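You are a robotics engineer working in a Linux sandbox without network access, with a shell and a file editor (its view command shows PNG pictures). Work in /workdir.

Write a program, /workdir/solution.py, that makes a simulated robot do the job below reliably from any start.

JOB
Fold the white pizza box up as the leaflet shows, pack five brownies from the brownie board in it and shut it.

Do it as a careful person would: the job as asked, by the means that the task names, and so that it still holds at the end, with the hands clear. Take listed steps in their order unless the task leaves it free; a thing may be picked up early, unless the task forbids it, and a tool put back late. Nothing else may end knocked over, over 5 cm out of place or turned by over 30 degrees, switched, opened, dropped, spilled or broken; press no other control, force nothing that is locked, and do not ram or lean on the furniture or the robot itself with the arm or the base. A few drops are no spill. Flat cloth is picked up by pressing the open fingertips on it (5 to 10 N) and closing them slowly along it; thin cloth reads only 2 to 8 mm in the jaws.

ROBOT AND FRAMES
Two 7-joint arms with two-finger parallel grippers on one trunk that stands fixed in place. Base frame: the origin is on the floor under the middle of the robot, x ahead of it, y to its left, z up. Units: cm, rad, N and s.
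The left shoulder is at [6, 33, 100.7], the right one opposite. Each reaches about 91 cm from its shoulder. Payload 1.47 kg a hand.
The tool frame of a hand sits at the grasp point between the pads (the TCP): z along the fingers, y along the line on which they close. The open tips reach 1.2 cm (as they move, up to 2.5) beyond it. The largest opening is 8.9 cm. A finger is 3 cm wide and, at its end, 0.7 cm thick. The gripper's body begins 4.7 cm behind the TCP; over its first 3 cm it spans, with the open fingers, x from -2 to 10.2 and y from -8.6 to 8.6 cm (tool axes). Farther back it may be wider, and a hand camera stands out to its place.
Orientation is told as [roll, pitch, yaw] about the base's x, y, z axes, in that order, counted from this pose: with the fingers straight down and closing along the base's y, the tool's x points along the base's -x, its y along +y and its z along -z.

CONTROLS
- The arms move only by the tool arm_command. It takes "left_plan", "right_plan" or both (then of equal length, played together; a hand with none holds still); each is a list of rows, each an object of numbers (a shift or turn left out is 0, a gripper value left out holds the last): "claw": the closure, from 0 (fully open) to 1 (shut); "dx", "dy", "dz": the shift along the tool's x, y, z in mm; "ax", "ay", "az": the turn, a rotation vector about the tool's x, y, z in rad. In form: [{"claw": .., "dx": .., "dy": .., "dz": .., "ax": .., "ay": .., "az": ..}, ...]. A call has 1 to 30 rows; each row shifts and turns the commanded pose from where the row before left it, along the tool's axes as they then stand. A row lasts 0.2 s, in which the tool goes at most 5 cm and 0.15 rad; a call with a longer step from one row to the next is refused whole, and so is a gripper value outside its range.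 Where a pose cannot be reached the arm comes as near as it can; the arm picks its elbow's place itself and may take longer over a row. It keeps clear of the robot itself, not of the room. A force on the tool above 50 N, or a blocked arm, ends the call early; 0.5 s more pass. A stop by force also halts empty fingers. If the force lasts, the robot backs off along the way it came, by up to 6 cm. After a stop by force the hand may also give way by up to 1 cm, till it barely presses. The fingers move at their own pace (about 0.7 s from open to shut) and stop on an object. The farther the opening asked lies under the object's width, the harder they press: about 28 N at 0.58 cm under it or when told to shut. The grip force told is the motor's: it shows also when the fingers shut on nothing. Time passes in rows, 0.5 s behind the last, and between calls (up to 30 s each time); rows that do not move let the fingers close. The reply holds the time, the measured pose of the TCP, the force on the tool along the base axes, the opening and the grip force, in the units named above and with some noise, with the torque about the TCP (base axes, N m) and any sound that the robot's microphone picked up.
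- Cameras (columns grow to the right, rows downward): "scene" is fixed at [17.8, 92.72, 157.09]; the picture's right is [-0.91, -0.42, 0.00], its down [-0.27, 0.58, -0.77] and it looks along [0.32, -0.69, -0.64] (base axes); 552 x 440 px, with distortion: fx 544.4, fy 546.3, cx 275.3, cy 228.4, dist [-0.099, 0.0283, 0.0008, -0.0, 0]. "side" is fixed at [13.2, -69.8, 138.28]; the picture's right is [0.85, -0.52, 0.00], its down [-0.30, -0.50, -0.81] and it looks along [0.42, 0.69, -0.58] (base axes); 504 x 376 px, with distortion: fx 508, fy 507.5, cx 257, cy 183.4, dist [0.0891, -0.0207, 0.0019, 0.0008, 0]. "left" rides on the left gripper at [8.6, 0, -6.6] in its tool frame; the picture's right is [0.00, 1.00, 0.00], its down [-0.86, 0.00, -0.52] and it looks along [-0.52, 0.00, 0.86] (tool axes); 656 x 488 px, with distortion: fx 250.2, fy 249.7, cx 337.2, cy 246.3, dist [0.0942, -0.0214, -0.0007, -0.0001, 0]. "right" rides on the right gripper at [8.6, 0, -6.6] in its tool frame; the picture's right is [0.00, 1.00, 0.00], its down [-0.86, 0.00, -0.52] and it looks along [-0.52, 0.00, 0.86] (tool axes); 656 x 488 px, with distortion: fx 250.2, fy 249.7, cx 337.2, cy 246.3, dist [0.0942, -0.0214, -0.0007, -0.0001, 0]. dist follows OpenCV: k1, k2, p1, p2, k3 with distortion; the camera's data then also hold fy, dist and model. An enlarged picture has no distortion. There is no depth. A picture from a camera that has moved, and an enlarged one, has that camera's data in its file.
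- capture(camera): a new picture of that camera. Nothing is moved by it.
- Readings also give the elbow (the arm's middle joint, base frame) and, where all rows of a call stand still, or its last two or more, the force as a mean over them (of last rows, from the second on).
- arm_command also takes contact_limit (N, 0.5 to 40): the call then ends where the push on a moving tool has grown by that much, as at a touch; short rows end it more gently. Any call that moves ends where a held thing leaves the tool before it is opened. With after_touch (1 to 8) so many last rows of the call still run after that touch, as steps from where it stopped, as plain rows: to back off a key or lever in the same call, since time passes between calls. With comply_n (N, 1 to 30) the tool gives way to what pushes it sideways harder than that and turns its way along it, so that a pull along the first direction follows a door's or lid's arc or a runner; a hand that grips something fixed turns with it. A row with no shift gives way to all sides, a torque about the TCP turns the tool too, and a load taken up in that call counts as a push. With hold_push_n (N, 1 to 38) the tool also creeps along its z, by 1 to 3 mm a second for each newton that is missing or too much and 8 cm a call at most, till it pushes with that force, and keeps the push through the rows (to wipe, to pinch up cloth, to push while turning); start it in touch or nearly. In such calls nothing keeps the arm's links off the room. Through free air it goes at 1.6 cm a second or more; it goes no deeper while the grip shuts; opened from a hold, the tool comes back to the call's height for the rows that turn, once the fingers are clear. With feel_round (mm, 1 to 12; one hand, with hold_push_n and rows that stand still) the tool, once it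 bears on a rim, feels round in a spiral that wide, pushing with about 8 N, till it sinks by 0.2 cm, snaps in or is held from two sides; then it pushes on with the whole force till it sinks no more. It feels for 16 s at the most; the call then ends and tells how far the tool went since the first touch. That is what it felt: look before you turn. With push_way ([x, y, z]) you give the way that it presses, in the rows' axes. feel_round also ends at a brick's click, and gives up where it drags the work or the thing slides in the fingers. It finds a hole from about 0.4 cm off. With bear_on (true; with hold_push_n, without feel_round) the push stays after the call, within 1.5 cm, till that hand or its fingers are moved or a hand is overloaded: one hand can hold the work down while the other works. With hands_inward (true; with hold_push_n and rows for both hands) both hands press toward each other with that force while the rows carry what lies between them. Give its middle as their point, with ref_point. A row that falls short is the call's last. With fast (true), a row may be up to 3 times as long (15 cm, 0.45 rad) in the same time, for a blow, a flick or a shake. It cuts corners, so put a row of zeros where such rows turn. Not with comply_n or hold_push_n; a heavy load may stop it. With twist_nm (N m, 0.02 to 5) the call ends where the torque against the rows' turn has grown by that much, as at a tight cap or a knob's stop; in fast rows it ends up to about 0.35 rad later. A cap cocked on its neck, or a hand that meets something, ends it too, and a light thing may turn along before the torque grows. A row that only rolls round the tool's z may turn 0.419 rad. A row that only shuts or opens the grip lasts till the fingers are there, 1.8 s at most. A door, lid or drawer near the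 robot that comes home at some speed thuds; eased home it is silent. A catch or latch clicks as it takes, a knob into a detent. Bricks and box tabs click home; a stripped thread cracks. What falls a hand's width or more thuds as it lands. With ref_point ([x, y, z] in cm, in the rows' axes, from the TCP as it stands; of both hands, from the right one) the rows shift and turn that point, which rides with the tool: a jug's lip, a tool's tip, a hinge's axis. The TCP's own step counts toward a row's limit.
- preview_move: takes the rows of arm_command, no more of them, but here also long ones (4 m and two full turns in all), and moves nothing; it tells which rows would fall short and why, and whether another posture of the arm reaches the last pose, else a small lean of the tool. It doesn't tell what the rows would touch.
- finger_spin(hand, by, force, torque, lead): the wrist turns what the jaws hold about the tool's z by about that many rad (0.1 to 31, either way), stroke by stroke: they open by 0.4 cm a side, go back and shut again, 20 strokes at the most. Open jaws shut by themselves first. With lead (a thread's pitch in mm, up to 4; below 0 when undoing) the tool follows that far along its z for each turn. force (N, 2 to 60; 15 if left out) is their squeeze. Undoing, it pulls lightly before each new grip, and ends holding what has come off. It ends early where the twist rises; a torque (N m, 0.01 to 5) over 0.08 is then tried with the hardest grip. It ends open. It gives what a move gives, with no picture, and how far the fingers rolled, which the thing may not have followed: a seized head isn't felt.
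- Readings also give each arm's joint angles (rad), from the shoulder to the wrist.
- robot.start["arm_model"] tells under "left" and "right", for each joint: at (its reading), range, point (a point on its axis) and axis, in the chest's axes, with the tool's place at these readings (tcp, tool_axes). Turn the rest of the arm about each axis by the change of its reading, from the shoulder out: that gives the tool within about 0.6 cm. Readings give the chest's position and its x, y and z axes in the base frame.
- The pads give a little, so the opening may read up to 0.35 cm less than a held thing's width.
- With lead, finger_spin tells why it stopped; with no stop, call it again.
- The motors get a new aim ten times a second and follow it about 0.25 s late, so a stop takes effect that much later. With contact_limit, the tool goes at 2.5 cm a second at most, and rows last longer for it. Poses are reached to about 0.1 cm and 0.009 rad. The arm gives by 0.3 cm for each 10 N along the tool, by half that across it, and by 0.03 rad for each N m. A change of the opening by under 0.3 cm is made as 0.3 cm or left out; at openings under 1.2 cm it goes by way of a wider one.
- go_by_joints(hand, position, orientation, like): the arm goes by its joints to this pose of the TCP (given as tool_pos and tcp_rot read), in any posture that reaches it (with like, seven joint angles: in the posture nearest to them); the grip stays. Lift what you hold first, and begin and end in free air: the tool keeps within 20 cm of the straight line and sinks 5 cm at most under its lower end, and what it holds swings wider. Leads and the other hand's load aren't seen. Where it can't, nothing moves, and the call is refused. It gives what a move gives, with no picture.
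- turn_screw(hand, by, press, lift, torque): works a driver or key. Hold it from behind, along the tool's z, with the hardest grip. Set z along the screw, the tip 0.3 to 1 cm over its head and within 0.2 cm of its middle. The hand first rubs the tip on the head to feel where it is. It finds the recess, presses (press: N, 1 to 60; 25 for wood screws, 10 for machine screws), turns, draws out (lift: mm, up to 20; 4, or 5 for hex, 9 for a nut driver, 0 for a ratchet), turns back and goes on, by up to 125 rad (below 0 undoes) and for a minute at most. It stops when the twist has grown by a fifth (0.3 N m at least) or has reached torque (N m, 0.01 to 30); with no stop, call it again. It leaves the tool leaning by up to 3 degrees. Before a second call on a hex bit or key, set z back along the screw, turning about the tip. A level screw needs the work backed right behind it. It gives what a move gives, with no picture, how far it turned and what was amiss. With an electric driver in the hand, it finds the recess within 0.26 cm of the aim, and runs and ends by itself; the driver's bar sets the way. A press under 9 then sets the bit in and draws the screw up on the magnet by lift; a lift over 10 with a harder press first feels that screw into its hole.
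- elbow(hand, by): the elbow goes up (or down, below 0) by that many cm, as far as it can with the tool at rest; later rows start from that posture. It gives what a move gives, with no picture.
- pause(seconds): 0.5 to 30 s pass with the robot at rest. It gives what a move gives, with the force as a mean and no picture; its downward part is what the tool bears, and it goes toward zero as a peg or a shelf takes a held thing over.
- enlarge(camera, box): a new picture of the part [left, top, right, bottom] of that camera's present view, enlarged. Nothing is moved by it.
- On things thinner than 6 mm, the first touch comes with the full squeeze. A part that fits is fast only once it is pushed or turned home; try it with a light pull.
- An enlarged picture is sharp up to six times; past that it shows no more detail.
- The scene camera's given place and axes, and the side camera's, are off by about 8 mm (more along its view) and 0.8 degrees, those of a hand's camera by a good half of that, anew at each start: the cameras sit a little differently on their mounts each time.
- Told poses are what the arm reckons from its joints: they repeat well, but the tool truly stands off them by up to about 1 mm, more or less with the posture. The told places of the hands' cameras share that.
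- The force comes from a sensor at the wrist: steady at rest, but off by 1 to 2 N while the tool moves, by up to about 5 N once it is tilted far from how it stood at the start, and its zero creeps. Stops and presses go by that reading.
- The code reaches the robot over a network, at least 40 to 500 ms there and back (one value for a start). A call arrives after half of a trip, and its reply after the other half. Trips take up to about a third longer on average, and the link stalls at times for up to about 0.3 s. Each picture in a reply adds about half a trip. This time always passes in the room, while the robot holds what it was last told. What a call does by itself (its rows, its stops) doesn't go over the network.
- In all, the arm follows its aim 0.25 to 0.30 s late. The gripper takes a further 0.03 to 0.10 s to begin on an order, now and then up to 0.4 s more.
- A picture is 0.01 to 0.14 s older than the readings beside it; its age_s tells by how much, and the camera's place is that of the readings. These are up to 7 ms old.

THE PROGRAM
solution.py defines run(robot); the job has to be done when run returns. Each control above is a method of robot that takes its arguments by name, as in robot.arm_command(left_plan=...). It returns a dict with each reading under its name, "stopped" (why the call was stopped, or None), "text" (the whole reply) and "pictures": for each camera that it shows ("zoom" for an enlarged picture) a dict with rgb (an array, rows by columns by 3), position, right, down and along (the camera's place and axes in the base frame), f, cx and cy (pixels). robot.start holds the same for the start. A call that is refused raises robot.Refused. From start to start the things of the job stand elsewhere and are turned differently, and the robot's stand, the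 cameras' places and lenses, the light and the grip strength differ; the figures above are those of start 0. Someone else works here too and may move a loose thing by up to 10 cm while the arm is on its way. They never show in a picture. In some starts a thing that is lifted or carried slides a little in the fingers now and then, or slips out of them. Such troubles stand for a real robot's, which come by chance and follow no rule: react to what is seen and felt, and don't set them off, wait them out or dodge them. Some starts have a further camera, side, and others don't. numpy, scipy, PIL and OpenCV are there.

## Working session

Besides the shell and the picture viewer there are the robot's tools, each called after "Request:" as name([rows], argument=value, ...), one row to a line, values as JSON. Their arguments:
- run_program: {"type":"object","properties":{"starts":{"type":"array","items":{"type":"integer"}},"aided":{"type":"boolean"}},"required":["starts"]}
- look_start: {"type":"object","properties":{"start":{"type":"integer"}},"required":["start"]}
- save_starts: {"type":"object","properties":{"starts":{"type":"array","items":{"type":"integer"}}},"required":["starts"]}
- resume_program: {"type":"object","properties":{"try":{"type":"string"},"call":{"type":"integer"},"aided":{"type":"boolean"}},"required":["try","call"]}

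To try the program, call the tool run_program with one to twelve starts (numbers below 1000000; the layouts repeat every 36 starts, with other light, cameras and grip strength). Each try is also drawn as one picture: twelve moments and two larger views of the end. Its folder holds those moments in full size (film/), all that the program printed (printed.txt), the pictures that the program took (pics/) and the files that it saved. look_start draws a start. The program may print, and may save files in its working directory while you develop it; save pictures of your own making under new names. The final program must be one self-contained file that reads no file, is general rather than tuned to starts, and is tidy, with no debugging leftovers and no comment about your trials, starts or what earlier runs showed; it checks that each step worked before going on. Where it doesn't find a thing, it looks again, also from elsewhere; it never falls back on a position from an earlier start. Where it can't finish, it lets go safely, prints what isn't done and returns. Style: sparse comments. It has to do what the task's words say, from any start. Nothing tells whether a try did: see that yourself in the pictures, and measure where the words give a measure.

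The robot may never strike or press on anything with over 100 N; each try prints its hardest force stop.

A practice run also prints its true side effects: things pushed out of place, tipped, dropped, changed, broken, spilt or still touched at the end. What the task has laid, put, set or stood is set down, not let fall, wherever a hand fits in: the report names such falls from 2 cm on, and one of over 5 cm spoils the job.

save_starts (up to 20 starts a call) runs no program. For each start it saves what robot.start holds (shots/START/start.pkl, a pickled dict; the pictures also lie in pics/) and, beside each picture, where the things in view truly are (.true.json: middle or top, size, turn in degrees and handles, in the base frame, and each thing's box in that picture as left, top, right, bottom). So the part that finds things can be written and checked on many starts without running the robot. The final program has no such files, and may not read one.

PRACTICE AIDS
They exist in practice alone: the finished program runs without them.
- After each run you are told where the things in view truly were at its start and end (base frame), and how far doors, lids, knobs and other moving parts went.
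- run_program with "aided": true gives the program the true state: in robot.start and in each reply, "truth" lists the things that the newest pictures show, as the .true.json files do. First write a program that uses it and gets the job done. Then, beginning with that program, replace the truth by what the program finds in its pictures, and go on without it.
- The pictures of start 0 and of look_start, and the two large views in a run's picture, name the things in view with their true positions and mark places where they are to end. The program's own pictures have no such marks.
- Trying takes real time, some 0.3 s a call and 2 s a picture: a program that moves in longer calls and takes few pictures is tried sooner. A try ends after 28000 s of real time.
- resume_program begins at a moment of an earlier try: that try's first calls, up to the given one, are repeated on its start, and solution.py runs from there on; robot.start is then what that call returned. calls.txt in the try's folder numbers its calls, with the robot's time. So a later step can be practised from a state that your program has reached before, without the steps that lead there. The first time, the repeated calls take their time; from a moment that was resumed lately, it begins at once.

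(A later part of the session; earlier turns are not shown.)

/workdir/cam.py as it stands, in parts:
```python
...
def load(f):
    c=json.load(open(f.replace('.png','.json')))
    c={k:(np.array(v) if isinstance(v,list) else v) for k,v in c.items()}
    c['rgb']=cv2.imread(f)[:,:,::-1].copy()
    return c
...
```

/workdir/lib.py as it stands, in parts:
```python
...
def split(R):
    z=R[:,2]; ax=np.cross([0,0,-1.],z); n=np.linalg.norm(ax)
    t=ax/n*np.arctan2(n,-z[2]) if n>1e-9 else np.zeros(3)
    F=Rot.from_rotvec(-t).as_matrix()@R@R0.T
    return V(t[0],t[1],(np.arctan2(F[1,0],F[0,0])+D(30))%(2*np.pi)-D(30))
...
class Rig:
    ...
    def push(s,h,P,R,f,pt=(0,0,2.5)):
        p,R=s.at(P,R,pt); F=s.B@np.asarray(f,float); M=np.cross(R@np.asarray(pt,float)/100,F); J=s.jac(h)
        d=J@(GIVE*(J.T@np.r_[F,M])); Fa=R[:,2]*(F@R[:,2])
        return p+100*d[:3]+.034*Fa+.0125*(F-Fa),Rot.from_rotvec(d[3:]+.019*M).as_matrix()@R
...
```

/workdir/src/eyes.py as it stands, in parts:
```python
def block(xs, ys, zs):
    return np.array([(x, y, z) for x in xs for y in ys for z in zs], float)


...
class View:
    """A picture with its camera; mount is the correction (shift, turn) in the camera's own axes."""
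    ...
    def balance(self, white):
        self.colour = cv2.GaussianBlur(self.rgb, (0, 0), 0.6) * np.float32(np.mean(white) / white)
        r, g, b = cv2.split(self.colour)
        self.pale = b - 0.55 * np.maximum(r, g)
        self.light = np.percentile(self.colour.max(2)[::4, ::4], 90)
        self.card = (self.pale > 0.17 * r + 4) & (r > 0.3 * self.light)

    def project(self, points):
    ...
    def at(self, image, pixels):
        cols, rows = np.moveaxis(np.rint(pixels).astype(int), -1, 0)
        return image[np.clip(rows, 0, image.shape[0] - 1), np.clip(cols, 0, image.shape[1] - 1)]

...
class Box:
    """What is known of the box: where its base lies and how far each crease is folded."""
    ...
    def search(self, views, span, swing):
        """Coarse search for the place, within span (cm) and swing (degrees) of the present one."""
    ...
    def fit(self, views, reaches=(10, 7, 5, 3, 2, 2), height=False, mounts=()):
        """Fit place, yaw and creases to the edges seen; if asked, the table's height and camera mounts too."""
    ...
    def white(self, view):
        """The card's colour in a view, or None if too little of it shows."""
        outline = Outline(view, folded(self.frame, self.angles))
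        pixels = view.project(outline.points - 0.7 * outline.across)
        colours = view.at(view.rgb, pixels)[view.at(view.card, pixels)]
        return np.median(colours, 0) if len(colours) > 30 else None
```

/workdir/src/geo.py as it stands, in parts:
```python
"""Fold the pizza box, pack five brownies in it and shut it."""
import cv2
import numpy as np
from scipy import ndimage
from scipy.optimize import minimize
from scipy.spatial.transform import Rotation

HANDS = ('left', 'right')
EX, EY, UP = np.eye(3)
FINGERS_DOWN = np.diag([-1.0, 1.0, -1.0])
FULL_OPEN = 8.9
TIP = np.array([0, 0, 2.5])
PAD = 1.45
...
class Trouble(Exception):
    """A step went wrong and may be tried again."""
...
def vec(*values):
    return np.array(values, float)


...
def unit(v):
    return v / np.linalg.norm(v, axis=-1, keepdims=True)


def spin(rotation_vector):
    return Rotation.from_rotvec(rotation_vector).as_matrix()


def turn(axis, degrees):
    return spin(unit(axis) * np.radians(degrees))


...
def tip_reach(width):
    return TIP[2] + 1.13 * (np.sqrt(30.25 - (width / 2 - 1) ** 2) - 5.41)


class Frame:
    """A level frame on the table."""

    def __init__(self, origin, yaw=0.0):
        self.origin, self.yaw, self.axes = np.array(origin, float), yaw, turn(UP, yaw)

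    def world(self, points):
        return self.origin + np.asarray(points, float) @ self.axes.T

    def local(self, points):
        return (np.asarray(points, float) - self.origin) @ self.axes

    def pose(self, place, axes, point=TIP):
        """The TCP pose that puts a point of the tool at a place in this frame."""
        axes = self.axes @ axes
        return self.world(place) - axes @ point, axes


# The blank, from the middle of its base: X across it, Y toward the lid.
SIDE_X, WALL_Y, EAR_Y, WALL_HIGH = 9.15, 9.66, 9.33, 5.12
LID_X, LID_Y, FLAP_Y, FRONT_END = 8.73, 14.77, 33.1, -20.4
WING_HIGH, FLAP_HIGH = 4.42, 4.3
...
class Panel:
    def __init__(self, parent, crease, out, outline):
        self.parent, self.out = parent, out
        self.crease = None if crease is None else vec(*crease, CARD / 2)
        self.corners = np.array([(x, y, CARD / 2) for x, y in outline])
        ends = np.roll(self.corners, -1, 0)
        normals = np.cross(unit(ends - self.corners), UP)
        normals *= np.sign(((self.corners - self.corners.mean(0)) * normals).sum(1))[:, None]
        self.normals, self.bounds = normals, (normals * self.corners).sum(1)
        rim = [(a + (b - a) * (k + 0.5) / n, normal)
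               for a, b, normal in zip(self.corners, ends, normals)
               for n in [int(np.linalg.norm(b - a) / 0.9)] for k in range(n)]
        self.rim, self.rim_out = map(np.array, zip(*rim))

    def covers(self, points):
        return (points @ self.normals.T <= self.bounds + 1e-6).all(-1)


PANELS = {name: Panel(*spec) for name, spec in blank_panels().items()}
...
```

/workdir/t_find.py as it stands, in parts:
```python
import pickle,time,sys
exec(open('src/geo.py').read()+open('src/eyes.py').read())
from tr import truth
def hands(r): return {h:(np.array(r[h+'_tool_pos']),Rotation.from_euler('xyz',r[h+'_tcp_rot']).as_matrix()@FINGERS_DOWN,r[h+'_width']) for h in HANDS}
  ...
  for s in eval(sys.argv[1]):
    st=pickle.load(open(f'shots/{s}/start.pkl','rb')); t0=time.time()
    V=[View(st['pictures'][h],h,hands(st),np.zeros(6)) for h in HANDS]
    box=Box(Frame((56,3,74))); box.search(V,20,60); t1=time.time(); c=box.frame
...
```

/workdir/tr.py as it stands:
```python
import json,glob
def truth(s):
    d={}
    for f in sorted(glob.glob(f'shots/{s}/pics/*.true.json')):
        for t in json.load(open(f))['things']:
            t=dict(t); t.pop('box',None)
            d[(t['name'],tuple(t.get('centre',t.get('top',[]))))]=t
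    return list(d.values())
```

```bash
cd /workdir; cut -c1-200 runs/023_*/log.txt; cut -c1-200 runs/049_*/log.txt | tail -32; cut -c1-200 runs/041_*/log.txt | cut -c1-170; python3 - <<'E'
from tr import truth
for t in truth(0): print(t)
E
```

```text
[47] t=95.2 r: tip [ -0.14 -22.68   0.63] F [ 0.1  0.2 -0.3] w 0.0  lbe=1 lfe=84 ls=78 rbe=-1 rs=78
[48] t=96.8 r: tip [ -0.15 -21.9   -0.06] F [-1.7 -8.8  4.7] w 0.0  lbe=1 lfe=84 ls=78 rbe=-1 rs=78
  edge [ -0.15 -20.45  -0.06] [-1.8 -9.   5. ]
[49] t=97.7 r: tip [ -0.15 -21.9   -0.06] F [ 0.4 -6.5  1.4] w 0.0  lbe=1 lfe=84 ls=78 rbe=-1 rs=78
  edge [ -0.15 -20.45  -0.06] [ 0.3 -6.7  1.7]
[50] SNAP c lbe=1 lfe=84 ls=78 rbe=-1 rs=78 [([51.8, 9.4, 74.1], 0.0, 0)]
[51] t=98.7 r: tip [ -0.13 -21.88   0.6 ] F [ 0.2 -6.6 -0.6] w 0.0  fw=3 iw=1 lbe=1 lfe=84 ls=78 rbe=-1 rs=78 wt=1
[52] t=99.6 r: tip [ -0.16 -21.79   1.15] F [-0.5 -6.4 -0.6] w 0.0  fw=4 iw=2 lbe=1 lfe=84 ls=78 rbe=-1 rs=78 wt=2
[53] SNAP c fw=4 iw=2 lbe=1 lfe=84 ls=78 rbe=-1 rs=78 wt=2 [([51.8, 9.4, 74.1], 0.0, 0)]
[54] t=100.6 r: tip [ -0.16 -21.67   1.92] F [ 0.5 -4.8 -0.2] w 0.0  fw=7 iw=4 lbe=1 lfe=84 ls=78 rbe=-1 rs=78 wt=4
[55] t=101.5 r: tip [ -0.16 -21.43   2.81] F [ 1.  -4.9 -0.2] w 0.0  fw=9 iw=6 lbe=1 lfe=84 ls=78 rbe=-1 rs=78 wt=7
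[56] SNAP c fw=9 iw=6 lbe=1 lfe=84 ls=78 rbe=-1 rs=78 wt=7 [([51.8, 9.4, 74.1], 0.0, 0)]
[57] t=102.5 r: tip [ -0.18 -21.13   3.68] F [ 0.8 -3.4 -0.4] w 0.0  fw=13 iw=8 lbe=1 lfe=84 ls=78 rbe=-1 rs=78 wt=8
[58] t=103.4 r: tip [ -0.23 -20.44   4.75] F [ 0.1  0.4 -0.3] w 0.0  lbe=1 lfe=84 ls=78 rbe=-1 rs=78
[59] t=104.2 r: tip [ -0.23 -19.81   5.87] F [ 0.2  0.3 -0.3] w 0.0  lbe=1 lfe=84 ls=78 rbe=-1 rs=78
[60] SNAP c lbe=1 lfe=84 ls=78 rbe=-1 rs=78 [([51.8, 9.4, 74.1], 0.0, 0)]
[158] t=268.3 l: tip [-14.24  25.74   2.18] F [-13.8  -0.7   1.4] w 0.0 (r F [ 6. -2. 26.])  lbe=102 lf=47 llw=31 ls=90 rbe=90 rs=91
[159] t=269.4 l: tip [-16.02  25.78   0.13] F [ 0.  -0.1  0.2] w 0.0 (r F [ 6. -2. 26.])  lbe=102 lf=47 llw=10 ls=90 rbe=90 rs=91
[160] t=272.2 l: tip [-7.59 25.74  1.59] F [-2.2 -1.4  4. ] w 0.0 (r F [ 6. -2. 26.])  lbe=102 lf=47 llw=155 ls=90 rbe=90 rs=91
[161] wait [-1.8 -1.5  3.5] [ 5.9 -1.7 26.3]
[162] t=279.9 l: tip [-15.53  25.83   9.03] F [ 0.1 -0.1  0.3] w 0.0 (r F [ 6. -2. 26.])  lbe=102 lf=47 llw=91 ls=90 rbe=90 rs=91
[163] SNAP w1 lbe=102 lf=47 llw=91 ls=90 rbe=90 rs=91 [([51.3, 2.9, 74.2], 0.0, 0)]
[164] t=284.1 l: tip [15.78 27.44 11.93] F [0.1 0.  0.2] w 0.0 r: tip [-2.96 22.96  2.78] F [-0.3 -1.  -0.3] w 0.0  lbe=102 lf=47 llw=91 ls=90 rbe=90 rs=91
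[165] t=285.1 r: tip [-2.92 23.    1.16] F [-0.5 -1.1 -0.4] w 0.0  lbe=102 lf=47 llw=91 ls=90 rbe=90 rs=91
[166] t=287.2 r: tip [-2.9  23.03  0.28] F [-5.4 -0.4 24.5] w 0.0  lbe=102 lf=47 llw=91 ls=90 rbe=90 rs=91
[167] t=289.7 l: tip [15.25 26.31  0.59] F [0.  0.1 0.2] w 0.0 (r F [-6. -1. 25.])  lbe=102 lf=47 llw=91 ls=90 rbe=90 rs=91
[168] t=291.7 l: tip [13.93 26.21 -0.07] F [4.7 0.6 7.3] w 0.0 (r F [-6. -1. 25.])  lbe=102 lf=47 llw=91 ls=90 rbe=90 rs=91
  edge [12.48 26.21 -0.06] [4.7 0.5 7.1]
[169] t=292.8 l: tip [13.71 26.31 -0.06] F [16.4  0.2  1.5] w 0.0 (r F [-6. -1. 25.])  lbe=102 lf=47 llw=91 ls=90 rbe=90 rs=91
  edge [12.26 26.3  -0.06] [16.4  0.1  1.3]
[170] t=294.5 l: tip [12.69 26.52  2.41] F [16.4  1.8  4.5] w 0.0 (r F [-9. -3. 27.])  lbe=102 lf=47 llw=91 ls=90 rbe=90 rlw=35 rs=91
[171] t=295.7 l: tip [14.49 26.26  0.19] F [-0.1 -0.2  0. ] w 0.0 (r F [-9. -2. 26.])  lbe=102 lf=47 llw=91 ls=90 rbe=90 rlw=13 rs=91
[172] t=298.6 l: tip [ 6.17 26.21  1.65] F [ 1.6 -0.9  3.9] w 0.0 (r F [-9. -2. 26.])  lbe=102 lf=47 llw=91 ls=90 rbe=90 rlw=154 rs=91
[173] wait [ 3.2 -0.7  2.6] [-8.8 -2.4 26.4]
[174] t=306.2 l: tip [13.99 26.27  9.12] F [-0.1  0.   0.2] w 0.0 (r F [-8. -2. 26.])  lbe=102 lf=47 llw=91 ls=90 rbe=90 rlw=90 rs=91
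[175] t=308.5 l: tip [ 9.86 36.17 13.95] F [0.1 0.2 0. ] w 0.0 r: tip [ 0.03 20.04 11.71] F [-0.2 -0.8 -0.2] w 0.0  lbe=102 lf=47 llw=91 ls=90 rbe=90 rlw=90 rs=91
[176] t=314.8 l: tip [-0.18 38.22 13.97] F [0.3 0.  0. ] w 0.0 r: tip [-0.03 -8.98 11.81] F [-0.1  0.1 -0.4] w 0.0  fw=90 lbe=102 lf=47 ls=90 rbe=90 rlw=90 rs=91 wt=80
[177] SNAP w2 fw=90 iw=99 lbe=102 lf=47 ls=90 rfe=90 rlw=90 rs=91 wt=80 [([51.0, 2.3, 74.2], 1.0, 0)]
[178] t=316.2 r: tip [-0.02 -9.39  2.35] F [-0.  -0.1 -0.2] w 3.49  fw=90 iw=99 lbe=102 lf=47 ls=90 rbe=90 rfe=90 rs=91 wt=80
[179] t=318.1 r: tip [-0.02 -9.38  2.31] F [-0.1  0.  -0.1] w 0.96  fw=90 iw=100 lbe=102 lf=47 ls=90 rbe=90 rfe=90 rs=91 wt=80
[180] t=320.1 l: tip [-0.14 34.79  1.77] F [ 1.6  0.1 -1.8] w 3.01  fw=90 iw=100 lf=47 llw=91 ls=90 rfe=90 rs=91 wt=80
[181] t=322.0 l: tip [-0.13 34.62  1.91] F [ 0.7 -0.9  3.3] w 0.32  fw=90 iw=100 lf=51 llw=91 ls=90 rfe=90 rs=91 wt=80
[182] t=325.2 l: tip [-0.19 22.75 21.35] F [-1.1  0.6  0.3] w 0.32  fw=90 iw=101 lf=50 lid=14 llw=91 ls=90 rfe=90 rs=91 wt=79
[183] wait [-1.   0.9  0.4] [-0.  -0.8  0. ]
[184] t=329.7 l: tip [-0.11 32.21 10.96] F [ 0.7 -0.7 -0.9] w 0.32  fw=90 iw=101 lf=52 lid=2 llw=91 ls=90 rfe=90 rs=91 wt=79
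[185] t=331.3 l: tip [-0.18 32.24 10.91] F [ 0.8 -0.  -0.6] w 3.49  fw=90 iw=101 lf=47 lid=-1 llw=91 ls=90 rfe=90 rs=91 wt=79
[186] t=332.4 l: tip [-0.18 34.52 15.92] F [ 0.9 -0.  -0.6] w 3.49  fw=90 iw=101 lbe=102 lf=47 lid=-2 ls=90 rfe=90 rs=91 wt=79
[187] SNAP lift fw=90 iw=101 lbe=102 lf=47 lid=-2 ls=90 rfe=90 rs=91 wt=79 [([51.1, 2.3, 74.2], 1.0, 0)]
[121] t=195.7 l: tip [-11.55  13.16   3.  ] F [-0.2  0.   0.2] w 0.0  fw=90 iw=99 lbe=1 ls=91 rfe=90 rs=91 wt=82
[122] t=198.4 l: tip [-5.25  8.77  2.97] F [0.2 0.8 0. ] w 0.0  fw=90 iw=99 lbe=125 ls=91 rbe=-1 rfe=90 rs=91 wt=82
[123] t=199.8 l: tip [-5.49  8.04  2.99] F [0.4 0.6 0.4] w 0.0  fw=90 iw=99 lbe=135 ls=91 rbe=-1 rfe=90 rs=91 wt=82
[124] t=201.3 l: tip [-5.79  7.48  2.97] F [0.5 0.5 0.1] w 0.0  fw=90 iw=99 lbe=144 ls=91 rbe=-1 rfe=90 rs=91 wt=82
[125] t=202.8 l: tip [-6.13  7.11  2.94] F [0.2 0.6 0.2] w 0.0  fw=90 iw=99 lbe=152 ls=91 rbe=-1 rfe=90 rs=91 wt=82
[126] t=204.2 l: tip [-6.48  6.78  2.98] F [0.6 0.4 0.1] w 0.0  fw=90 iw=99 lbe=160 ls=91 rbe=-1 rfe=90 rs=91 wt=82
[127] t=205.7 l: tip [-6.88  6.41  2.98] F [0.6 0.4 0.4] w 0.0  fw=90 iw=99 lbe=167 ls=91 rbe=-1 rfe=90 rs=91 wt=82
[128] t=207.1 l: tip [-7.34  6.21  3.  ] F [1.8 0.2 0.2] w 0.0  fw=90 iw=99 lbe=172 ls=90 rbe=-1 rfe=90 rs=91 wt=82
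[129] wait [ 1.7 -0.6  0.4] [-1.7  0.7  0. ]
[130] t=214.4 l: tip [-6.06 11.93  9.01] F [0.1 0.2 0. ] w 0.0  fw=90 iw=99 lbe=102 ls=90 rfe=90 rs=91 wt=82
[131] t=216.4 l: tip [11.27 13.11  2.97] F [ 0.3 -0.2  0.5] w 0.0  fw=90 iw=99 ls=90 rbe=-1 rfe=90 rs=91 wt=82
[132] t=219.1 l: tip [4.95 8.71 2.96] F [-0.4  0.2  0.2] w 0.0  fw=90 iw=99 lbe=102 ls=90 rbe=124 rfe=90 rs=91 wt=82
[133] t=220.6 l: tip [6.03 6.82 2.95] F [-0.7 -0.1  0.2] w 0.0  fw=90 iw=99 lbe=102 ls=90 rbe=154 rfe=90 rs=91 wt=82
[134] wait [-0.7  0.2  0.2] [ 0.4 -0.1 -0.1]
[135] t=228.2 l: tip [ 5.78 11.93  9.03] F [ 0.  -0.2  0.2] w 0.0  fw=90 iw=99 lbe=102 ls=90 rbe=90 rfe=90 rs=91 wt=82
{'name': 'white pizza box', 'centre': [52.9, -4.7, 74.2], 'size': [18.3, 19.3, 0.3], 'yaw': -4.0, 'tilt': 0, 'foot_top_z': [74.0, 74.3]}
{'name': 'brownie', 'centre': [63.2, -29.9, 76.1], 'size': [4.0, 4.0, 1.8], 'yaw': 69.0, 'tilt': 1, 'foot_top_z': [75.2, 77.1]}
{'name': 'white pizza box inside', 'top': [53.0, -4.6, 74.3], 'size': [15.6, 15.6], 'yaw': -4.0}
{'name': 'brownie', 'centre': [52.3, -32.7, 76.1], 'size': [4.0, 4.0, 1.8], 'yaw': 60.0, 'tilt': 1, 'foot_top_z': [75.1, 77.0]}
{'name': 'brownie', 'centre': [46.3, -25.8, 76.2], 'size': [4.0, 4.0, 1.8], 'yaw': 64.0, 'tilt': 1, 'foot_top_z': [75.2, 77.1]}
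{'name': 'brownie', 'centre': [59.9, -36.5, 76.0], 'size': [4.0, 4.0, 1.8], 'yaw': 62.0, 'tilt': 1, 'foot_top_z': [75.0, 76.9]}
{'name': 'brownie', 'centre': [55.5, -26.2, 76.2], 'size': [4.0, 4.0, 1.8], 'yaw': 67.0, 'tilt': 1, 'foot_top_z': [75.2, 77.1]}
{'name': 'white pizza box back wall', 'centre': [53.8, 7.4, 74.1], 'moves': 'turns', 'axis': [1.0, -0.07, 0.0], 'pivot': [53.6, 4.9, 74.2], 'now': 0.0, 'shut_open': [90.0, 0.0]}
{'name': 'white pizza box left side', 'centre': [41.3, -3.9, 74.2], 'moves': 'turns', 'axis': [0.07, 1.0, 0.0], 'pivot': [43.8, -4.1, 74.2], 'now': -0.0, 'shut_open': [90.0, 0.0]}
{'name': 'white pizza box left back ear', 'centre': [42.2, 8.2, 74.1], 'handles': [[43.3, 10.4, 74.1]], 'moves': 'turns', 'axis': [1.0, -0.07, 0.0], 'pivot': [41.9, 5.4, 74.2], 'now': 0.0, 'shut_open': [90.0, 0.0]}
{'name': 'white pizza box right side', 'centre': [64.6, -5.6, 74.2], 'moves': 'turns', 'axis': [-0.07, -1.0, 0.0], 'pivot': [62.1, -5.4, 74.2], 'now': 0.0, 'shut_open': [90.0, 0.0]}
{'name': 'white pizza box right back ear', 'centre': [65.5, 6.5, 74.1], 'handles': [[65.2, 8.8, 74.1]], 'moves': 'turns', 'axis': [1.0, -0.07, 0.0], 'pivot': [65.4, 3.7, 74.2], 'now': 0.0, 'shut_open': [90.0, 0.0]}
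{'name': 'brownie board', 'centre': [53.9, -29.4, 74.7], 'size': [15.0, 26.0, 1.0], 'yaw': 64.0, 'tilt': 1, 'foot_top_z': [74.0, 75.4]}
{'name': 'white pizza box front wall', 'centre': [52.0, -16.9, 74.2], 'moves': 'turns', 'axis': [-1.0, 0.07, 0.0], 'pivot': [52.2, -14.4, 74.2], 'now': 0.0, 'shut_open': [90.0, 0.0]}
{'name': 'white pizza box lid', 'centre': [54.7, 19.1, 74.1], 'moves': 'turns', 'axis': [1.0, -0.07, 0.0], 'pivot': [54.0, 10.0, 74.1], 'now': 0.0, 'shut_open': [90.0, 0.0]}
{'name': 'white pizza box wall top', 'centre': [51.8, -19.8, 74.2], 'moves': 'turns', 'axis': [-1.0, 0.07, 0.0], 'pivot': [51.9, -19.5, 74.2], 'now': -0.0, 'shut_open': [90.0, 0.0]}
```

```bash
cd /workdir; cat > src/table.py <<'E'


class TableTop:
    """The table's near edge, and the room between the things on it, on a 0.5 cm grid."""
    X, Y = np.arange(15, 110, 0.5), np.arange(-65, 75, 0.5)

    def __init__(self, views, box):
        self.cells = block(self.X, self.Y, [box.frame.origin[2]]).reshape(len(self.X), len(self.Y), 3)
        local = box.frame.local(self.cells)
        blank = ndimage.binary_dilation(np.any([panel.covers(local) for panel in PANELS.values()], 0), iterations=3)
        warmth, seen, wood = np.zeros(blank.shape), np.zeros(blank.shape), np.zeros(blank.shape, bool)
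        for view in views:
            pixels = view.project(self.cells)
            shown = ~view.at(view.hidden, pixels) & ~blank
            r, g, b = np.moveaxis(view.at(cv2.GaussianBlur(view.colour, (0, 0), 1.0), pixels), -1, 0)
            brown = shown & (r - b > 0.12 * view.light) & (r - b > 0.3 * r) & (g > 0.62 * r) & (g < 0.92 * r)
            warmth += brown * np.minimum((r - b) / view.light, 0.4)
            seen += shown
            wood |= brown
        self.point, self.inward = self.near_edge(warmth, seen)
        taken = (seen > 0) & ~ndimage.binary_closing(wood) & (self.inset(self.cells) > 1.5)
        self.room_grid = ndimage.distance_transform_edt(~ndimage.binary_opening(taken, iterations=2)) / 2

    def near_edge(self, warmth, seen):
        """The line across which the most wood begins."""
        best, depth, along = -np.inf, 8, np.arange(-50, 60, 1.0)
        for angle in np.arange(-12, 12.1, 1):
            axes = turn(UP, angle)
            points = block(self.X[:100], along, [0]).reshape(100, len(along), 3) @ axes.T
            sums, counts = (ndimage.uniform_filter1d(self.read(grid, points), depth, 0) for grid in (warmth, seen))
            known = (counts[depth:] > 0.4) & (counts[:-depth] > 0.4)
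            means = sums / np.maximum(counts, 0.4)
            score = ((means[depth:] - means[:-depth]) * known).sum(1)
            if score.max() > best:
                best, edge = score.max(), (axes @ (self.X[score.argmax() + depth // 2] - 0.25, 0, 0), axes[:, 0])
        if best < 3:
            raise Trouble('the edge of the table was not found')
        return edge

    def read(self, grid, points):
        where = [(points[..., 0] - self.X[0]) * 2, (points[..., 1] - self.Y[0]) * 2]
        return ndimage.map_coordinates(grid, where, order=1, mode='nearest')

    def inset(self, points):
        return (points - self.point) @ self.inward

    def room(self, points):
        return self.read(self.room_grid, points)
E
cat > t_tab.py <<'E'
from t_find import *
exec(open('src/table.py').read())
ims=[]
for s in range(36):
    st=pickle.load(open(f'shots/{s}/start.pkl','rb'))
    V=[View(st['pictures'][h],h,hands(st),np.zeros(6)) for h in HANDS]
    b=[t for t in truth(s) if t['name']=='white pizza box'][0]
    box=Box(Frame((*b['centre'][:2],74),b['yaw'])); box.fit(V,mounts=[v.mount for v in V])
    for v in V:
        w=box.white(v)
        if w is not None: v.balance(w)
    T=TableTop(V,box)
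    im=np.zeros((*T.room_grid.shape,3),np.uint8); im[T.inset(T.cells)>0]=(90,150,200); im[T.room_grid==0]=(0,0,200)
    loc=box.frame.local(T.cells); im[np.any([p.covers(loc) for p in PANELS.values()],0)]=255
    im=np.ascontiguousarray(im[::-1,::-1][20:,10:-10]); cv2.putText(im,str(s),(2,12),0,.45,(255,255,0),1); ims.append(im)
    e=T.point[0]
    sub=T.room_grid[:,np.searchsorted(T.Y,-5):np.searchsorted(T.Y,30)]; lf=T.X[np.argmax((sub==0).sum(1)>15)]
    print(s,'%.1f %.0f° lf %.0f in %.0f'%(e,np.degrees(T.inward[1]),lf-e,T.inset(box.frame.origin)),end=' | ')
cv2.imwrite('v/a.png',np.vstack([np.hstack(ims[i:i+6]) for i in range(0,36,6)]))
E
python3 t_tab.py
```

```text
0 35.7 -2° lf 36 in 17 | 1 38.2 1° lf 37 in 17 | 2 43.2 0° lf 39 in 16 | 3 38.8 0° lf 47 in 14 | 4 33.7 -1° lf 41 in 16 | 5 38.8 0° lf 38 in 17 | 6 38.2 0° lf 46 in 21 | 7 38.8 0° lf 38 in 17 | 8 39.2 0° lf 43 in 19 | 9 56.2 2° lf 26 in -1 | 10 33.8 0° lf 48 in 21 | 11 43.2 0° lf 42 in 17 | 12 38.8 0° lf 43 in 16 | 13 47.2 0° lf 39 in 17 | 14 38.8 0° lf 40 in 16 | 15 43.8 0° lf 38 in 15 | 16 33.8 0° lf 39 in 23 | 17 38.2 1° lf 45 in 24 | 18 43.2 0° lf 45 in 20 | 19 44.2 0° lf 38 in 20 | 20 43.8 0° lf 43 in 18 | 21 43.2 0° lf 40 in 14 | 22 39.2 0° lf 42 in 16 | 23 43.8 0° lf 42 in 15 | 24 34.2 0° lf 41 in 18 | 25 43.8 0° lf 44 in 17 | 26 38.2 0° lf 40 in 16 | 27 47.8 0° lf 39 in 15 | 28 38.8 0° lf 41 in 20 | 29 38.2 1° lf 48 in 16 | 30 34.2 0° lf 42 in 18 | 31 24.2 0° lf 47 in 22 | 32 43.2 1° lf 41 in 17 | 33 38.8 0° lf 45 in 24 | 34 43.7 1° lf 39 in 19 | 35 33.8 0° lf 38 in 22 | 
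```

View /workdir/v/a.png

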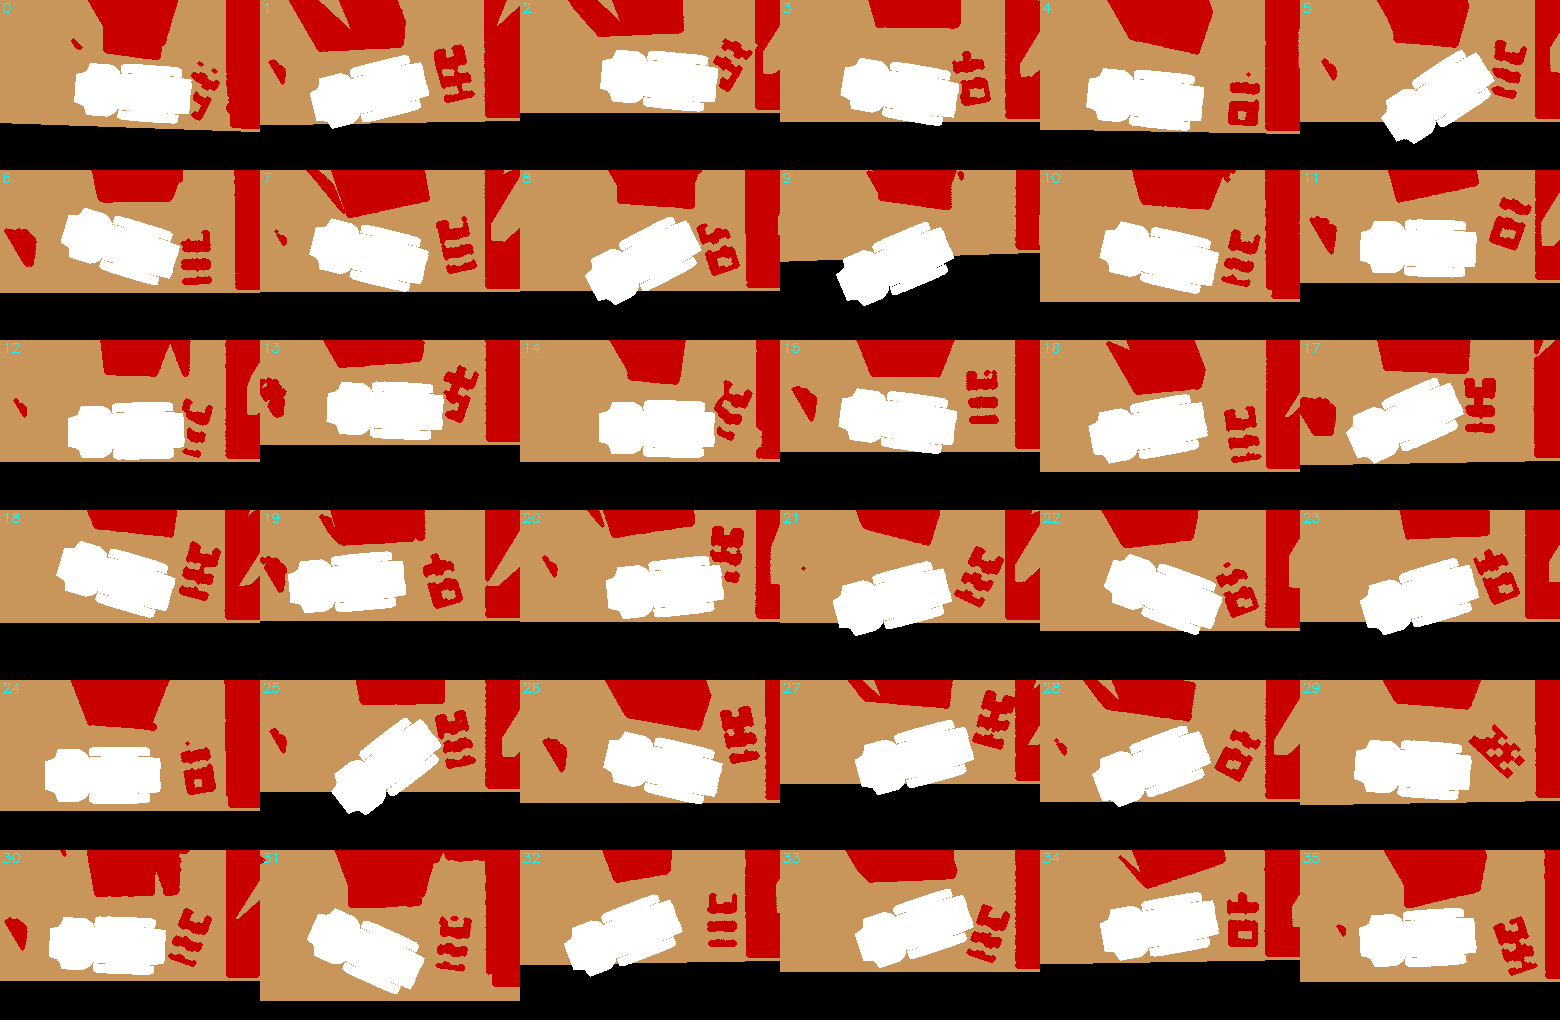

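```bash
cd /workdir; grep -h "row's line" runs/*/log.txt | head -2 | cut -c1-500; grep -h "out of reach" runs/*/log.txt | head -2 | cut -c1-600; grep -h "heard" runs/*/log.txt | head -3 | cut -c150-600; grep -h "blocked" runs/*/log.txt | head -2 | cut -c1-400; python3 - <<'E'
import pickle
st=pickle.load(open('shots/0/start.pkl','rb')); print(st.keys()); print(st['arm_model']['right']); print(st['text'][:1500])
E
```

```text
[1] t=5.1 l: tip [ 1.34  5.64 12.59] err [-0.67 -0.44  0.63] 2.0 F [ 1.4  0.  -1.1] w 0.0 r: tip [-14.78  -9.21  13.47] err [ 1.22 -5.2   1.47] 0.3 F [-0.1  0.   0.1] w 0.0  right hand out of reach, approached as far as the arm can: row 13 (row 13: joint 7 at its end (1 is at the shoulder); short by 1.9 cm and 0.0 rad)
right hand out of reach, approached as far as the arm can: row 13 (row 13: joint 7 at its end (1 is at the shoulder); short by 1.9 cm and 0.0 rad)
, click
 the measured one fw=90 iw=87 lbe=1 lfe=90 ls=90 rfe=90 rs=90 wt=92 heard: click, click
[80] t=140.4 r: tip [ -0.15 -12.77   8.82] F [-0.5 -1.  -0.1] w 8.9 stopped in row 16 (right hand): the arm was blocked (forearm on something outside); the commanded pose is now the measured one fw=45 iw=64 lbe=1 lfe=84 ls=77 rbe=-1 rfe=81 wt=4 the right forearm leant on something, up to 25 N stops so far: 1
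[81] t=141.5 r: tip [  0.44 -12.37   8.3 ] F [-0.5 -1.1 -0.1] w 8.9 stopped in row 3 (right hand): the arm was blocked; the commanded pose is now the measured one fw=45 iw=64 lbe=1 lfe=84 ls=77 rbe=-1 rfe=81 wt=4 the right forearm leant on something, up to 43 N hardest press of base, trunk or arm so far: 40 N stops so far: 2
dict_keys(['stopped', 'text', 'time', 'left_tool_pos', 'left_tcp_rot', 'left_force', 'left_moment', 'left_width', 'left_grip_force', 'left_joint angles', 'left_elbow', 'right_tool_pos', 'right_tcp_rot', 'right_force', 'right_moment', 'right_width', 'right_grip_force', 'right_joint angles', 'right_elbow', 'chest position', 'chest axes', 'pictures', 'arm_model'])
{'at': [-1.04964, -0.19024, 0.73391, 1.9909, 0.13107, 1.29521, 2.78083], 'range': [[-3.05433, 3.05433], [-2.02458, 2.05949], [-3.05433, 3.05433], [-0.05236, 3.15905], [-3.05433, 3.05433], [-1.65806, 3.10669], [-3.05433, 3.05433]], 'point': [[6.0, -33.0, 0.0], [6.0, -33.0, 0.0], [3.24, -28.2, 28.77], [8.2, -29.77, 29.51], [41.35, -41.19, 27.58], [41.35, -41.19, 27.58], [48.45, -43.88, 17.88]], 'axis': [[0.0, 0.0, 1.0], [0.8672, 0.4979, 0.0], [-0.0941, 0.164, 0.982], [0.3166, 0.9401, -0.1266], [0.9002, -0.3398, -0.2723], [0.3529, 0.9356, -0.0008], [-0.0004, -0.0007, -1.0]], 'slides': [False, False, False, False, False, False, False], 'tcp': [48.45, -43.89, 2.9], 'tool_axes': [[-1.0, 0.0, 0.0004], [0.0, 1.0, -0.0007], [-0.0004, -0.0007, -1.0]]}
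time: 0.0
left_tool_pos: [52.19, 0.19, 102.88]
left_tcp_rot: [0.0, 0.0, 0.0]
left_force: [0.0, 0.0, 0.0]
left_moment: [0.0, 0.0, 0.0]
left_width: 8.9
left_grip_force: 0.0
left_joint angles: [0.297, 0.33, 0.396, 1.464, -0.127, 1.372, -2.442]
left_elbow: [18.89, 26.9, 126.82]
right_tool_pos: [48.44, -43.9, 103.6]
right_tcp_rot: [0.0, 0.0, 0.0]
right_force: [0.0, 0.0, 0.0]
right_moment: [0.0, 0.0, 0.0]
right_width: 8.9
right_grip_force: 0.1
right_joint angles: [-1.049, -0.19, 0.733, 1.991, 0.131, 1.295, 2.78]
right_elbow: [8.21, -29.79, 130.19]
chest position: [0.01, 0.0, 100.71]
chest axes: [[1.0, -0.0002, 0.0], [0.0002, 1.0, 0.0], [0.0, 0.0, 1.0]]
```

```bash
cd /workdir; python3 - <<'E'
import re
s=open('src/geo.py').read()
s=s.replace('''import cv2
import numpy as np
''','''import re
from typing import NamedTuple

import cv2
import numpy as np
''').replace("from scipy.optimize import minimize\n","")
s=s.replace('''class Frame:
    """A level frame on the table."""
''','''def narrow_side(axes, way, width=0.0):
    """The point on the narrow side of the fingertips that faces a way."""
    return vec(PAD * np.sign(axes[:, 0] @ way), 0, tip_reach(width))


class Aim(NamedTuple):
    """Where a point of the tool is to be, and with what force it is to push there."""
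    place: np.ndarray
    axes: np.ndarray
    width: float
    push: np.ndarray
    point: np.ndarray


class Frame:
    """A level frame on the table."""
''')
a=s.index("    def pose(self, place"); b=s.index("\n\n# The blank")
s=s[:a]+'''    def aim(self, place, axes, width=None, push=(0, 0, 0), point=TIP):
        return Aim(self.world(place), self.axes @ axes, width, self.axes @ push, np.asarray(point, float))
'''+s[b:]
s=s.replace("self.parent, self.out = parent, out\n","self.parent, self.out = parent, out\n")
open('src/geo.py','w').write(s)
E
cat > src/arms.py <<'E'


def to_state(place, axes):
    """A pose as six numbers: the place, the tilt about x and y, and the yaw."""
    side = np.cross(-UP, axes[:, 2])
    tilt = side / max(np.linalg.norm(side), 1e-9) * np.arccos(np.clip(-axes[2, 2], -1, 1))
    level = spin(-tilt) @ axes @ FINGERS_DOWN
    return vec(*place, *tilt[:2], (np.arctan2(level[1, 0], level[0, 0]) + np.pi / 4) % (2 * np.pi) - np.pi / 4)


def state_axes(state):
    return spin(vec(*state[3:5], 0)) @ spin(state[5] * UP) @ FINGERS_DOWN


def row_between(start, end):
    axes = state_axes(start)
    shift = 10 * (end[:3] - start[:3]) @ axes
    twist = Rotation.from_matrix(axes.T @ state_axes(end)).as_rotvec()
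    return dict(zip(('dx', 'dy', 'dz', 'ax', 'ay', 'az'), map(float, np.r_[shift.round(4), twist.round(6)])))


class Arms:
    """Takes the hands through aims, allowing for how the arms give under a push."""
    JOINT_GIVE = vec(0.68, 0.56, 1.64, 1.5, 2.1, 1.5, 2.8) * 1e-3
    MOST_GIVE = 2.9

    def __init__(self, robot):
        self.robot, self.reading, self.model = robot, robot.start, robot.start['arm_model']
        self.shoulder = {h: np.add(self.model[h]['point'][0], robot.start['chest position']) for h in HANDS}
        self.bias = {h: np.zeros(3) for h in HANDS}
        self.zero = {h: np.zeros(3) for h in HANDS}
        self.state = {h: self.measured(h) for h in HANDS}
        self.clicked = False

    def pose(self, hand):
        axes = Rotation.from_euler('xyz', self.reading[hand + '_tcp_rot']).as_matrix() @ FINGERS_DOWN
        return np.array(self.reading[hand + '_tool_pos'], float), axes

    def where(self, hand, point=TIP):
        place, axes = self.pose(hand)
        return place + axes @ point

    def force(self, hand):
        return self.reading[hand + '_force'] - self.zero[hand]

    def width(self, hand):
        return self.reading[hand + '_width']

    def bearing(self, hand, place):
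        return np.arctan2(*(place - self.shoulder[hand])[1::-1])

    def measured(self, hand):
        """The present state, its yaw counted within the last joint's one turn."""
        state = to_state(*self.pose(hand))
        roll = self.reading[hand + '_joint angles'][6] * (1 if hand == 'left' else -1)
        state[5] += 2 * np.pi * np.round((self.bearing(hand, state[:3]) + np.pi + roll - state[5]) / (2 * np.pi))
        return state

    def stretch(self, hand, aim):
        """The part of its full length that the arm needs for an aim."""
        points = np.array(self.model[hand]['point'])
        full = np.linalg.norm(points[3] - points[0]) + np.linalg.norm(points[4] - points[3])
        wrist = (self.model[hand]['tcp'] - points[4]) @ np.array(self.model[hand]['tool_axes']).T
        way = (aim.place - self.shoulder[hand]) @ aim.axes - aim.point
        return np.hypot(np.linalg.norm(way[:2]) - np.linalg.norm(wrist[:2]), way[2] - abs(wrist[2])) / full

    def jacobian(self, hand):
        model, axes, shift, joints = self.model[hand], np.eye(3), np.zeros(3), []
        for axis, point, then, now in zip(model['axis'], model['point'], model['at'],
                                          self.reading[hand + '_joint angles']):
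            axis, point = axes @ unit(np.array(axis)), axes @ point + shift
            joints.append((axis, point))
            rotation = spin(axis * (now - then))
            axes, shift = rotation @ axes, rotation @ (shift - point) + point
        tcp = axes @ model['tcp'] + shift
        return np.array([np.r_[np.cross(axis, tcp - point) / 100, axis] for axis, point in joints]).T

    def goal(self, hand, aim):
        lever, along = aim.axes @ aim.point, aim.axes[:, 2] * (aim.axes[:, 2] @ aim.push)
        moment, jacobian = np.cross(lever / 100, aim.push), self.jacobian(hand)
        give = jacobian @ (self.JOINT_GIVE * (np.r_[aim.push, moment] @ jacobian))
        give = np.r_[100 * give[:3] + 0.034 * along + 0.0125 * (aim.push - along), give[3:] + 0.019 * moment]
        give /= max(1, np.linalg.norm(give[:3]) / self.MOST_GIVE)
        state = to_state(aim.place - lever + give[:3] + self.bias[hand], spin(give[3:]) @ aim.axes)
        state[5] = np.clip(state[5], *(self.bearing(hand, state[:3]) + np.radians([9, 351])))
        return state

    def move(self, step=4.5, rest=0, touch=None, trim=False, **plans):
        """Play each hand's aims, leg by leg together. True if it ended at a touch.

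        With trim, the hands must end in free air: their place error and force zero are taken there."""
        plans = {h: plan if isinstance(plan, list) else [plan] for h, plan in plans.items()}
        legs = [{h: plan[min(k, len(plan) - 1)] for h, plan in plans.items()}
                for k in range(max(map(len, plans.values())))]
        legs = [{h: (self.goal(h, aim), aim.width) for h, aim in leg.items()} for leg in legs]
        others = {h: (self.state[h], None) for h in HANDS if h not in plans}
        for _ in range(3):
            why, done = self.play(legs, step, rest + trim, touch)
            if why in (None, 'touch'):
                break
            if why != 'interrupted':
                raise Trouble(why)
            legs = [{**others, **leg} for leg in legs[done:]]
        else:
            raise Trouble('a place could not be reached')
        for hand in plans if trim and not why else ():
            self.bias[hand] = np.clip(self.state[hand][:3] - self.pose(hand)[0], -0.5, 0.5)
            self.zero[hand] = np.array(self.reading[hand + '_force'])
        return why == 'touch'

    def play(self, legs, step, rest, touch):
        """Returns why the rows ended early, if they did, and how many legs were done."""
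        path, rows, owner = {h: [self.state[h]] for h in legs[0]}, {h: [] for h in legs[0]}, []
        for index, leg in enumerate(legs):
            gaps = [goal - path[h][-1] for h, (goal, _) in leg.items()]
            count = int(np.ceil(max(max(np.linalg.norm(g[:3]) / step, np.linalg.norm(g[3:]) / 0.136, 0.1) for g in gaps)))
            extra = rest if index == len(legs) - 1 else 0
            owner += [index] * (count + extra)
            for hand, (goal, width) in leg.items():
                states = list(np.linspace(path[hand][-1], goal, count + 1)) + [goal] * extra
                added = [row_between(a, b) for a, b in zip(states, states[1:])]
                if width is not None:
                    added[0]['claw'] = float(np.clip(1 - width / FULL_OPEN, 0, 1))
                path[hand] += states[1:]
                rows[hand] += added
        limit = {'contact_limit': touch} if touch else {}
        for first in range(0, len(owner), 30):
            last = min(first + 30, len(owner))
            self.reading = self.robot.arm_command(**{h + '_plan': r[first:last] for h, r in rows.items()}, **limit)
            stopped, text = self.reading['stopped'], self.reading['text']
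            self.clicked |= bool(re.search(r'heard:.*click', text))
            if stopped and "row's line" in stopped:
                for hand, states in path.items():
                    fine = np.concatenate([np.linspace(a, b, 100) for a, b in zip(states[first:last], states[first + 1:])])
                    self.state[hand] = fine[np.linalg.norm(fine[:, :3] - self.measured(hand)[:3] - self.bias[hand], axis=1).argmin()]
                return 'touch', 0
            if stopped:
                self.state = {h: self.measured(h) for h in HANDS}
                row = re.search(r'row (\d+)', stopped)
                done = owner[min(first + (int(row[1]) if row else 1), last) - 1]
                return 'interrupted' if 'left the tool' in stopped else stopped.split(';')[0], done
            short = re.findall(r'(left|right) hand out of reach', text)
            for hand in path:
                self.state[hand] = self.measured(hand) if hand in short else path[hand][last]
            if short:
                return 'interrupted', owner[last - 1]
        return None, len(legs)

    def here(self, hand, shift=(0, 0, 0), width=None):
        """An aim near the present pose, without a push."""
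        return Aim(self.where(hand) + shift, self.pose(hand)[1], width, np.zeros(3), TIP)

    def wait(self, seconds):
        self.reading = self.robot.pause(seconds=seconds)
E
grep -h "stopped in" runs/*/log.txt | sed 's/.*stopped in/stopped in/' | cut -c1-330 | sort | uniq | awk 'NR%4==1' | head -12
```

```text
stopped in row 1 (left hand): the force on the tool passed its limit a fw=88 iw=58 lbe=1 lfe=90 ls=90 rbe=-1 rs=90 wt=94 stops so far: 1, the hardest at 50 N
stopped in row 12 (right hand): the force on the tool passed its limit stops so far: 2, the hardest at 64 N
stopped in row 3 (right hand): the arm was blocked; the commanded pose is now the measured one fw=45 iw=64 lbe=1 lfe=84 ls=77 rbe=-1 rfe=81 wt=4 the right forearm leant on something, up to 43 N hardest press of base, trunk or arm so far: 40 N stops so far: 2
stopped in row 5 (right hand): the force on the tool passed its limit  fw=94 iw=53 lbe=1 lfe=117 rbe=-1 rfe=117 rs=79 wt=31 stops so far: 2, the hardest at 58 N
stopped in row 6 (right hand): the force on the tool passed its limit  fw=93 iw=62 lbe=1 lfe=107 rbe=-1 rfe=104 rs=80 wt=27 stops so far: 4, the hardest at 59 N
```

```bash
cd /workdir; grep -rhI "row's line" runs --include=*.txt | head -3 | cut -c1-700; grep -rhI "passed its limit" runs --include=*.txt | awk '{print length, $0}' | sort -n | tail -2 | cut -c1-700; tail -3 runs/054_start24/calls.txt | cut -c1-300
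```

```text
[3] t=8.2 l: tip [2.01 5.02 0.41] err [0.01 0.02 0.41] 0.2 F [ 1.   0.  -0.1] w 0.0 stopped in row 5 (left hand): the force on the tool changed by as much as was asked; the commanded pose now lies on the row's line, as far along as the tool got
[6] t=13.4 r: tip [-15.67  -5.11  -0.06] err [-0.07 -0.11  0.44] 0.1 F [0.  0.  0.2] w 0.0 stopped in row 7 (right hand): the force on the tool changed by as much as was asked; the commanded pose now lies on the row's line, as far along as the tool got
[9] t=19.1 r: tip [-14.5   -4.92   0.12] err [0.   0.08 0.11] 0.1 F [-1.  -0.4  2.3] w 0.0 stopped in row 11 (right hand): the force on the tool changed by as much as was asked; the commanded pose now lies on the row's line, as far along as the tool got
225 [71] t=131.2 r: tip [ 0.88 -4.53  5.92] F [-1.4 -1.6  4.6] w 0.0 stopped in row 6 (right hand): the force on the tool passed its limit  fw=93 iw=62 lbe=1 lfe=107 rbe=-1 rfe=104 rs=80 wt=27 stops so far: 4, the hardest at 59 N
329 [88] t=152.6 r: tip [-3.94 -7.28  3.31] F [ 1.2 -1.4 -0.7] w 8.9 (l F [4. 2. 0.]) stopped in row 1 (right hand): the force on the tool passed its limit at 59 N (the readings are from after the stop); the commanded pose is now the measured one fw=91 iw=64 lfe=94 ls=85 rbe=-1 rfe=94 rs=90 wt=7 stops so far: 1, the hardest at 59 N
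114 189.2 s arm_command
115 190.9 s arm_command
116 191.0 s capture
```

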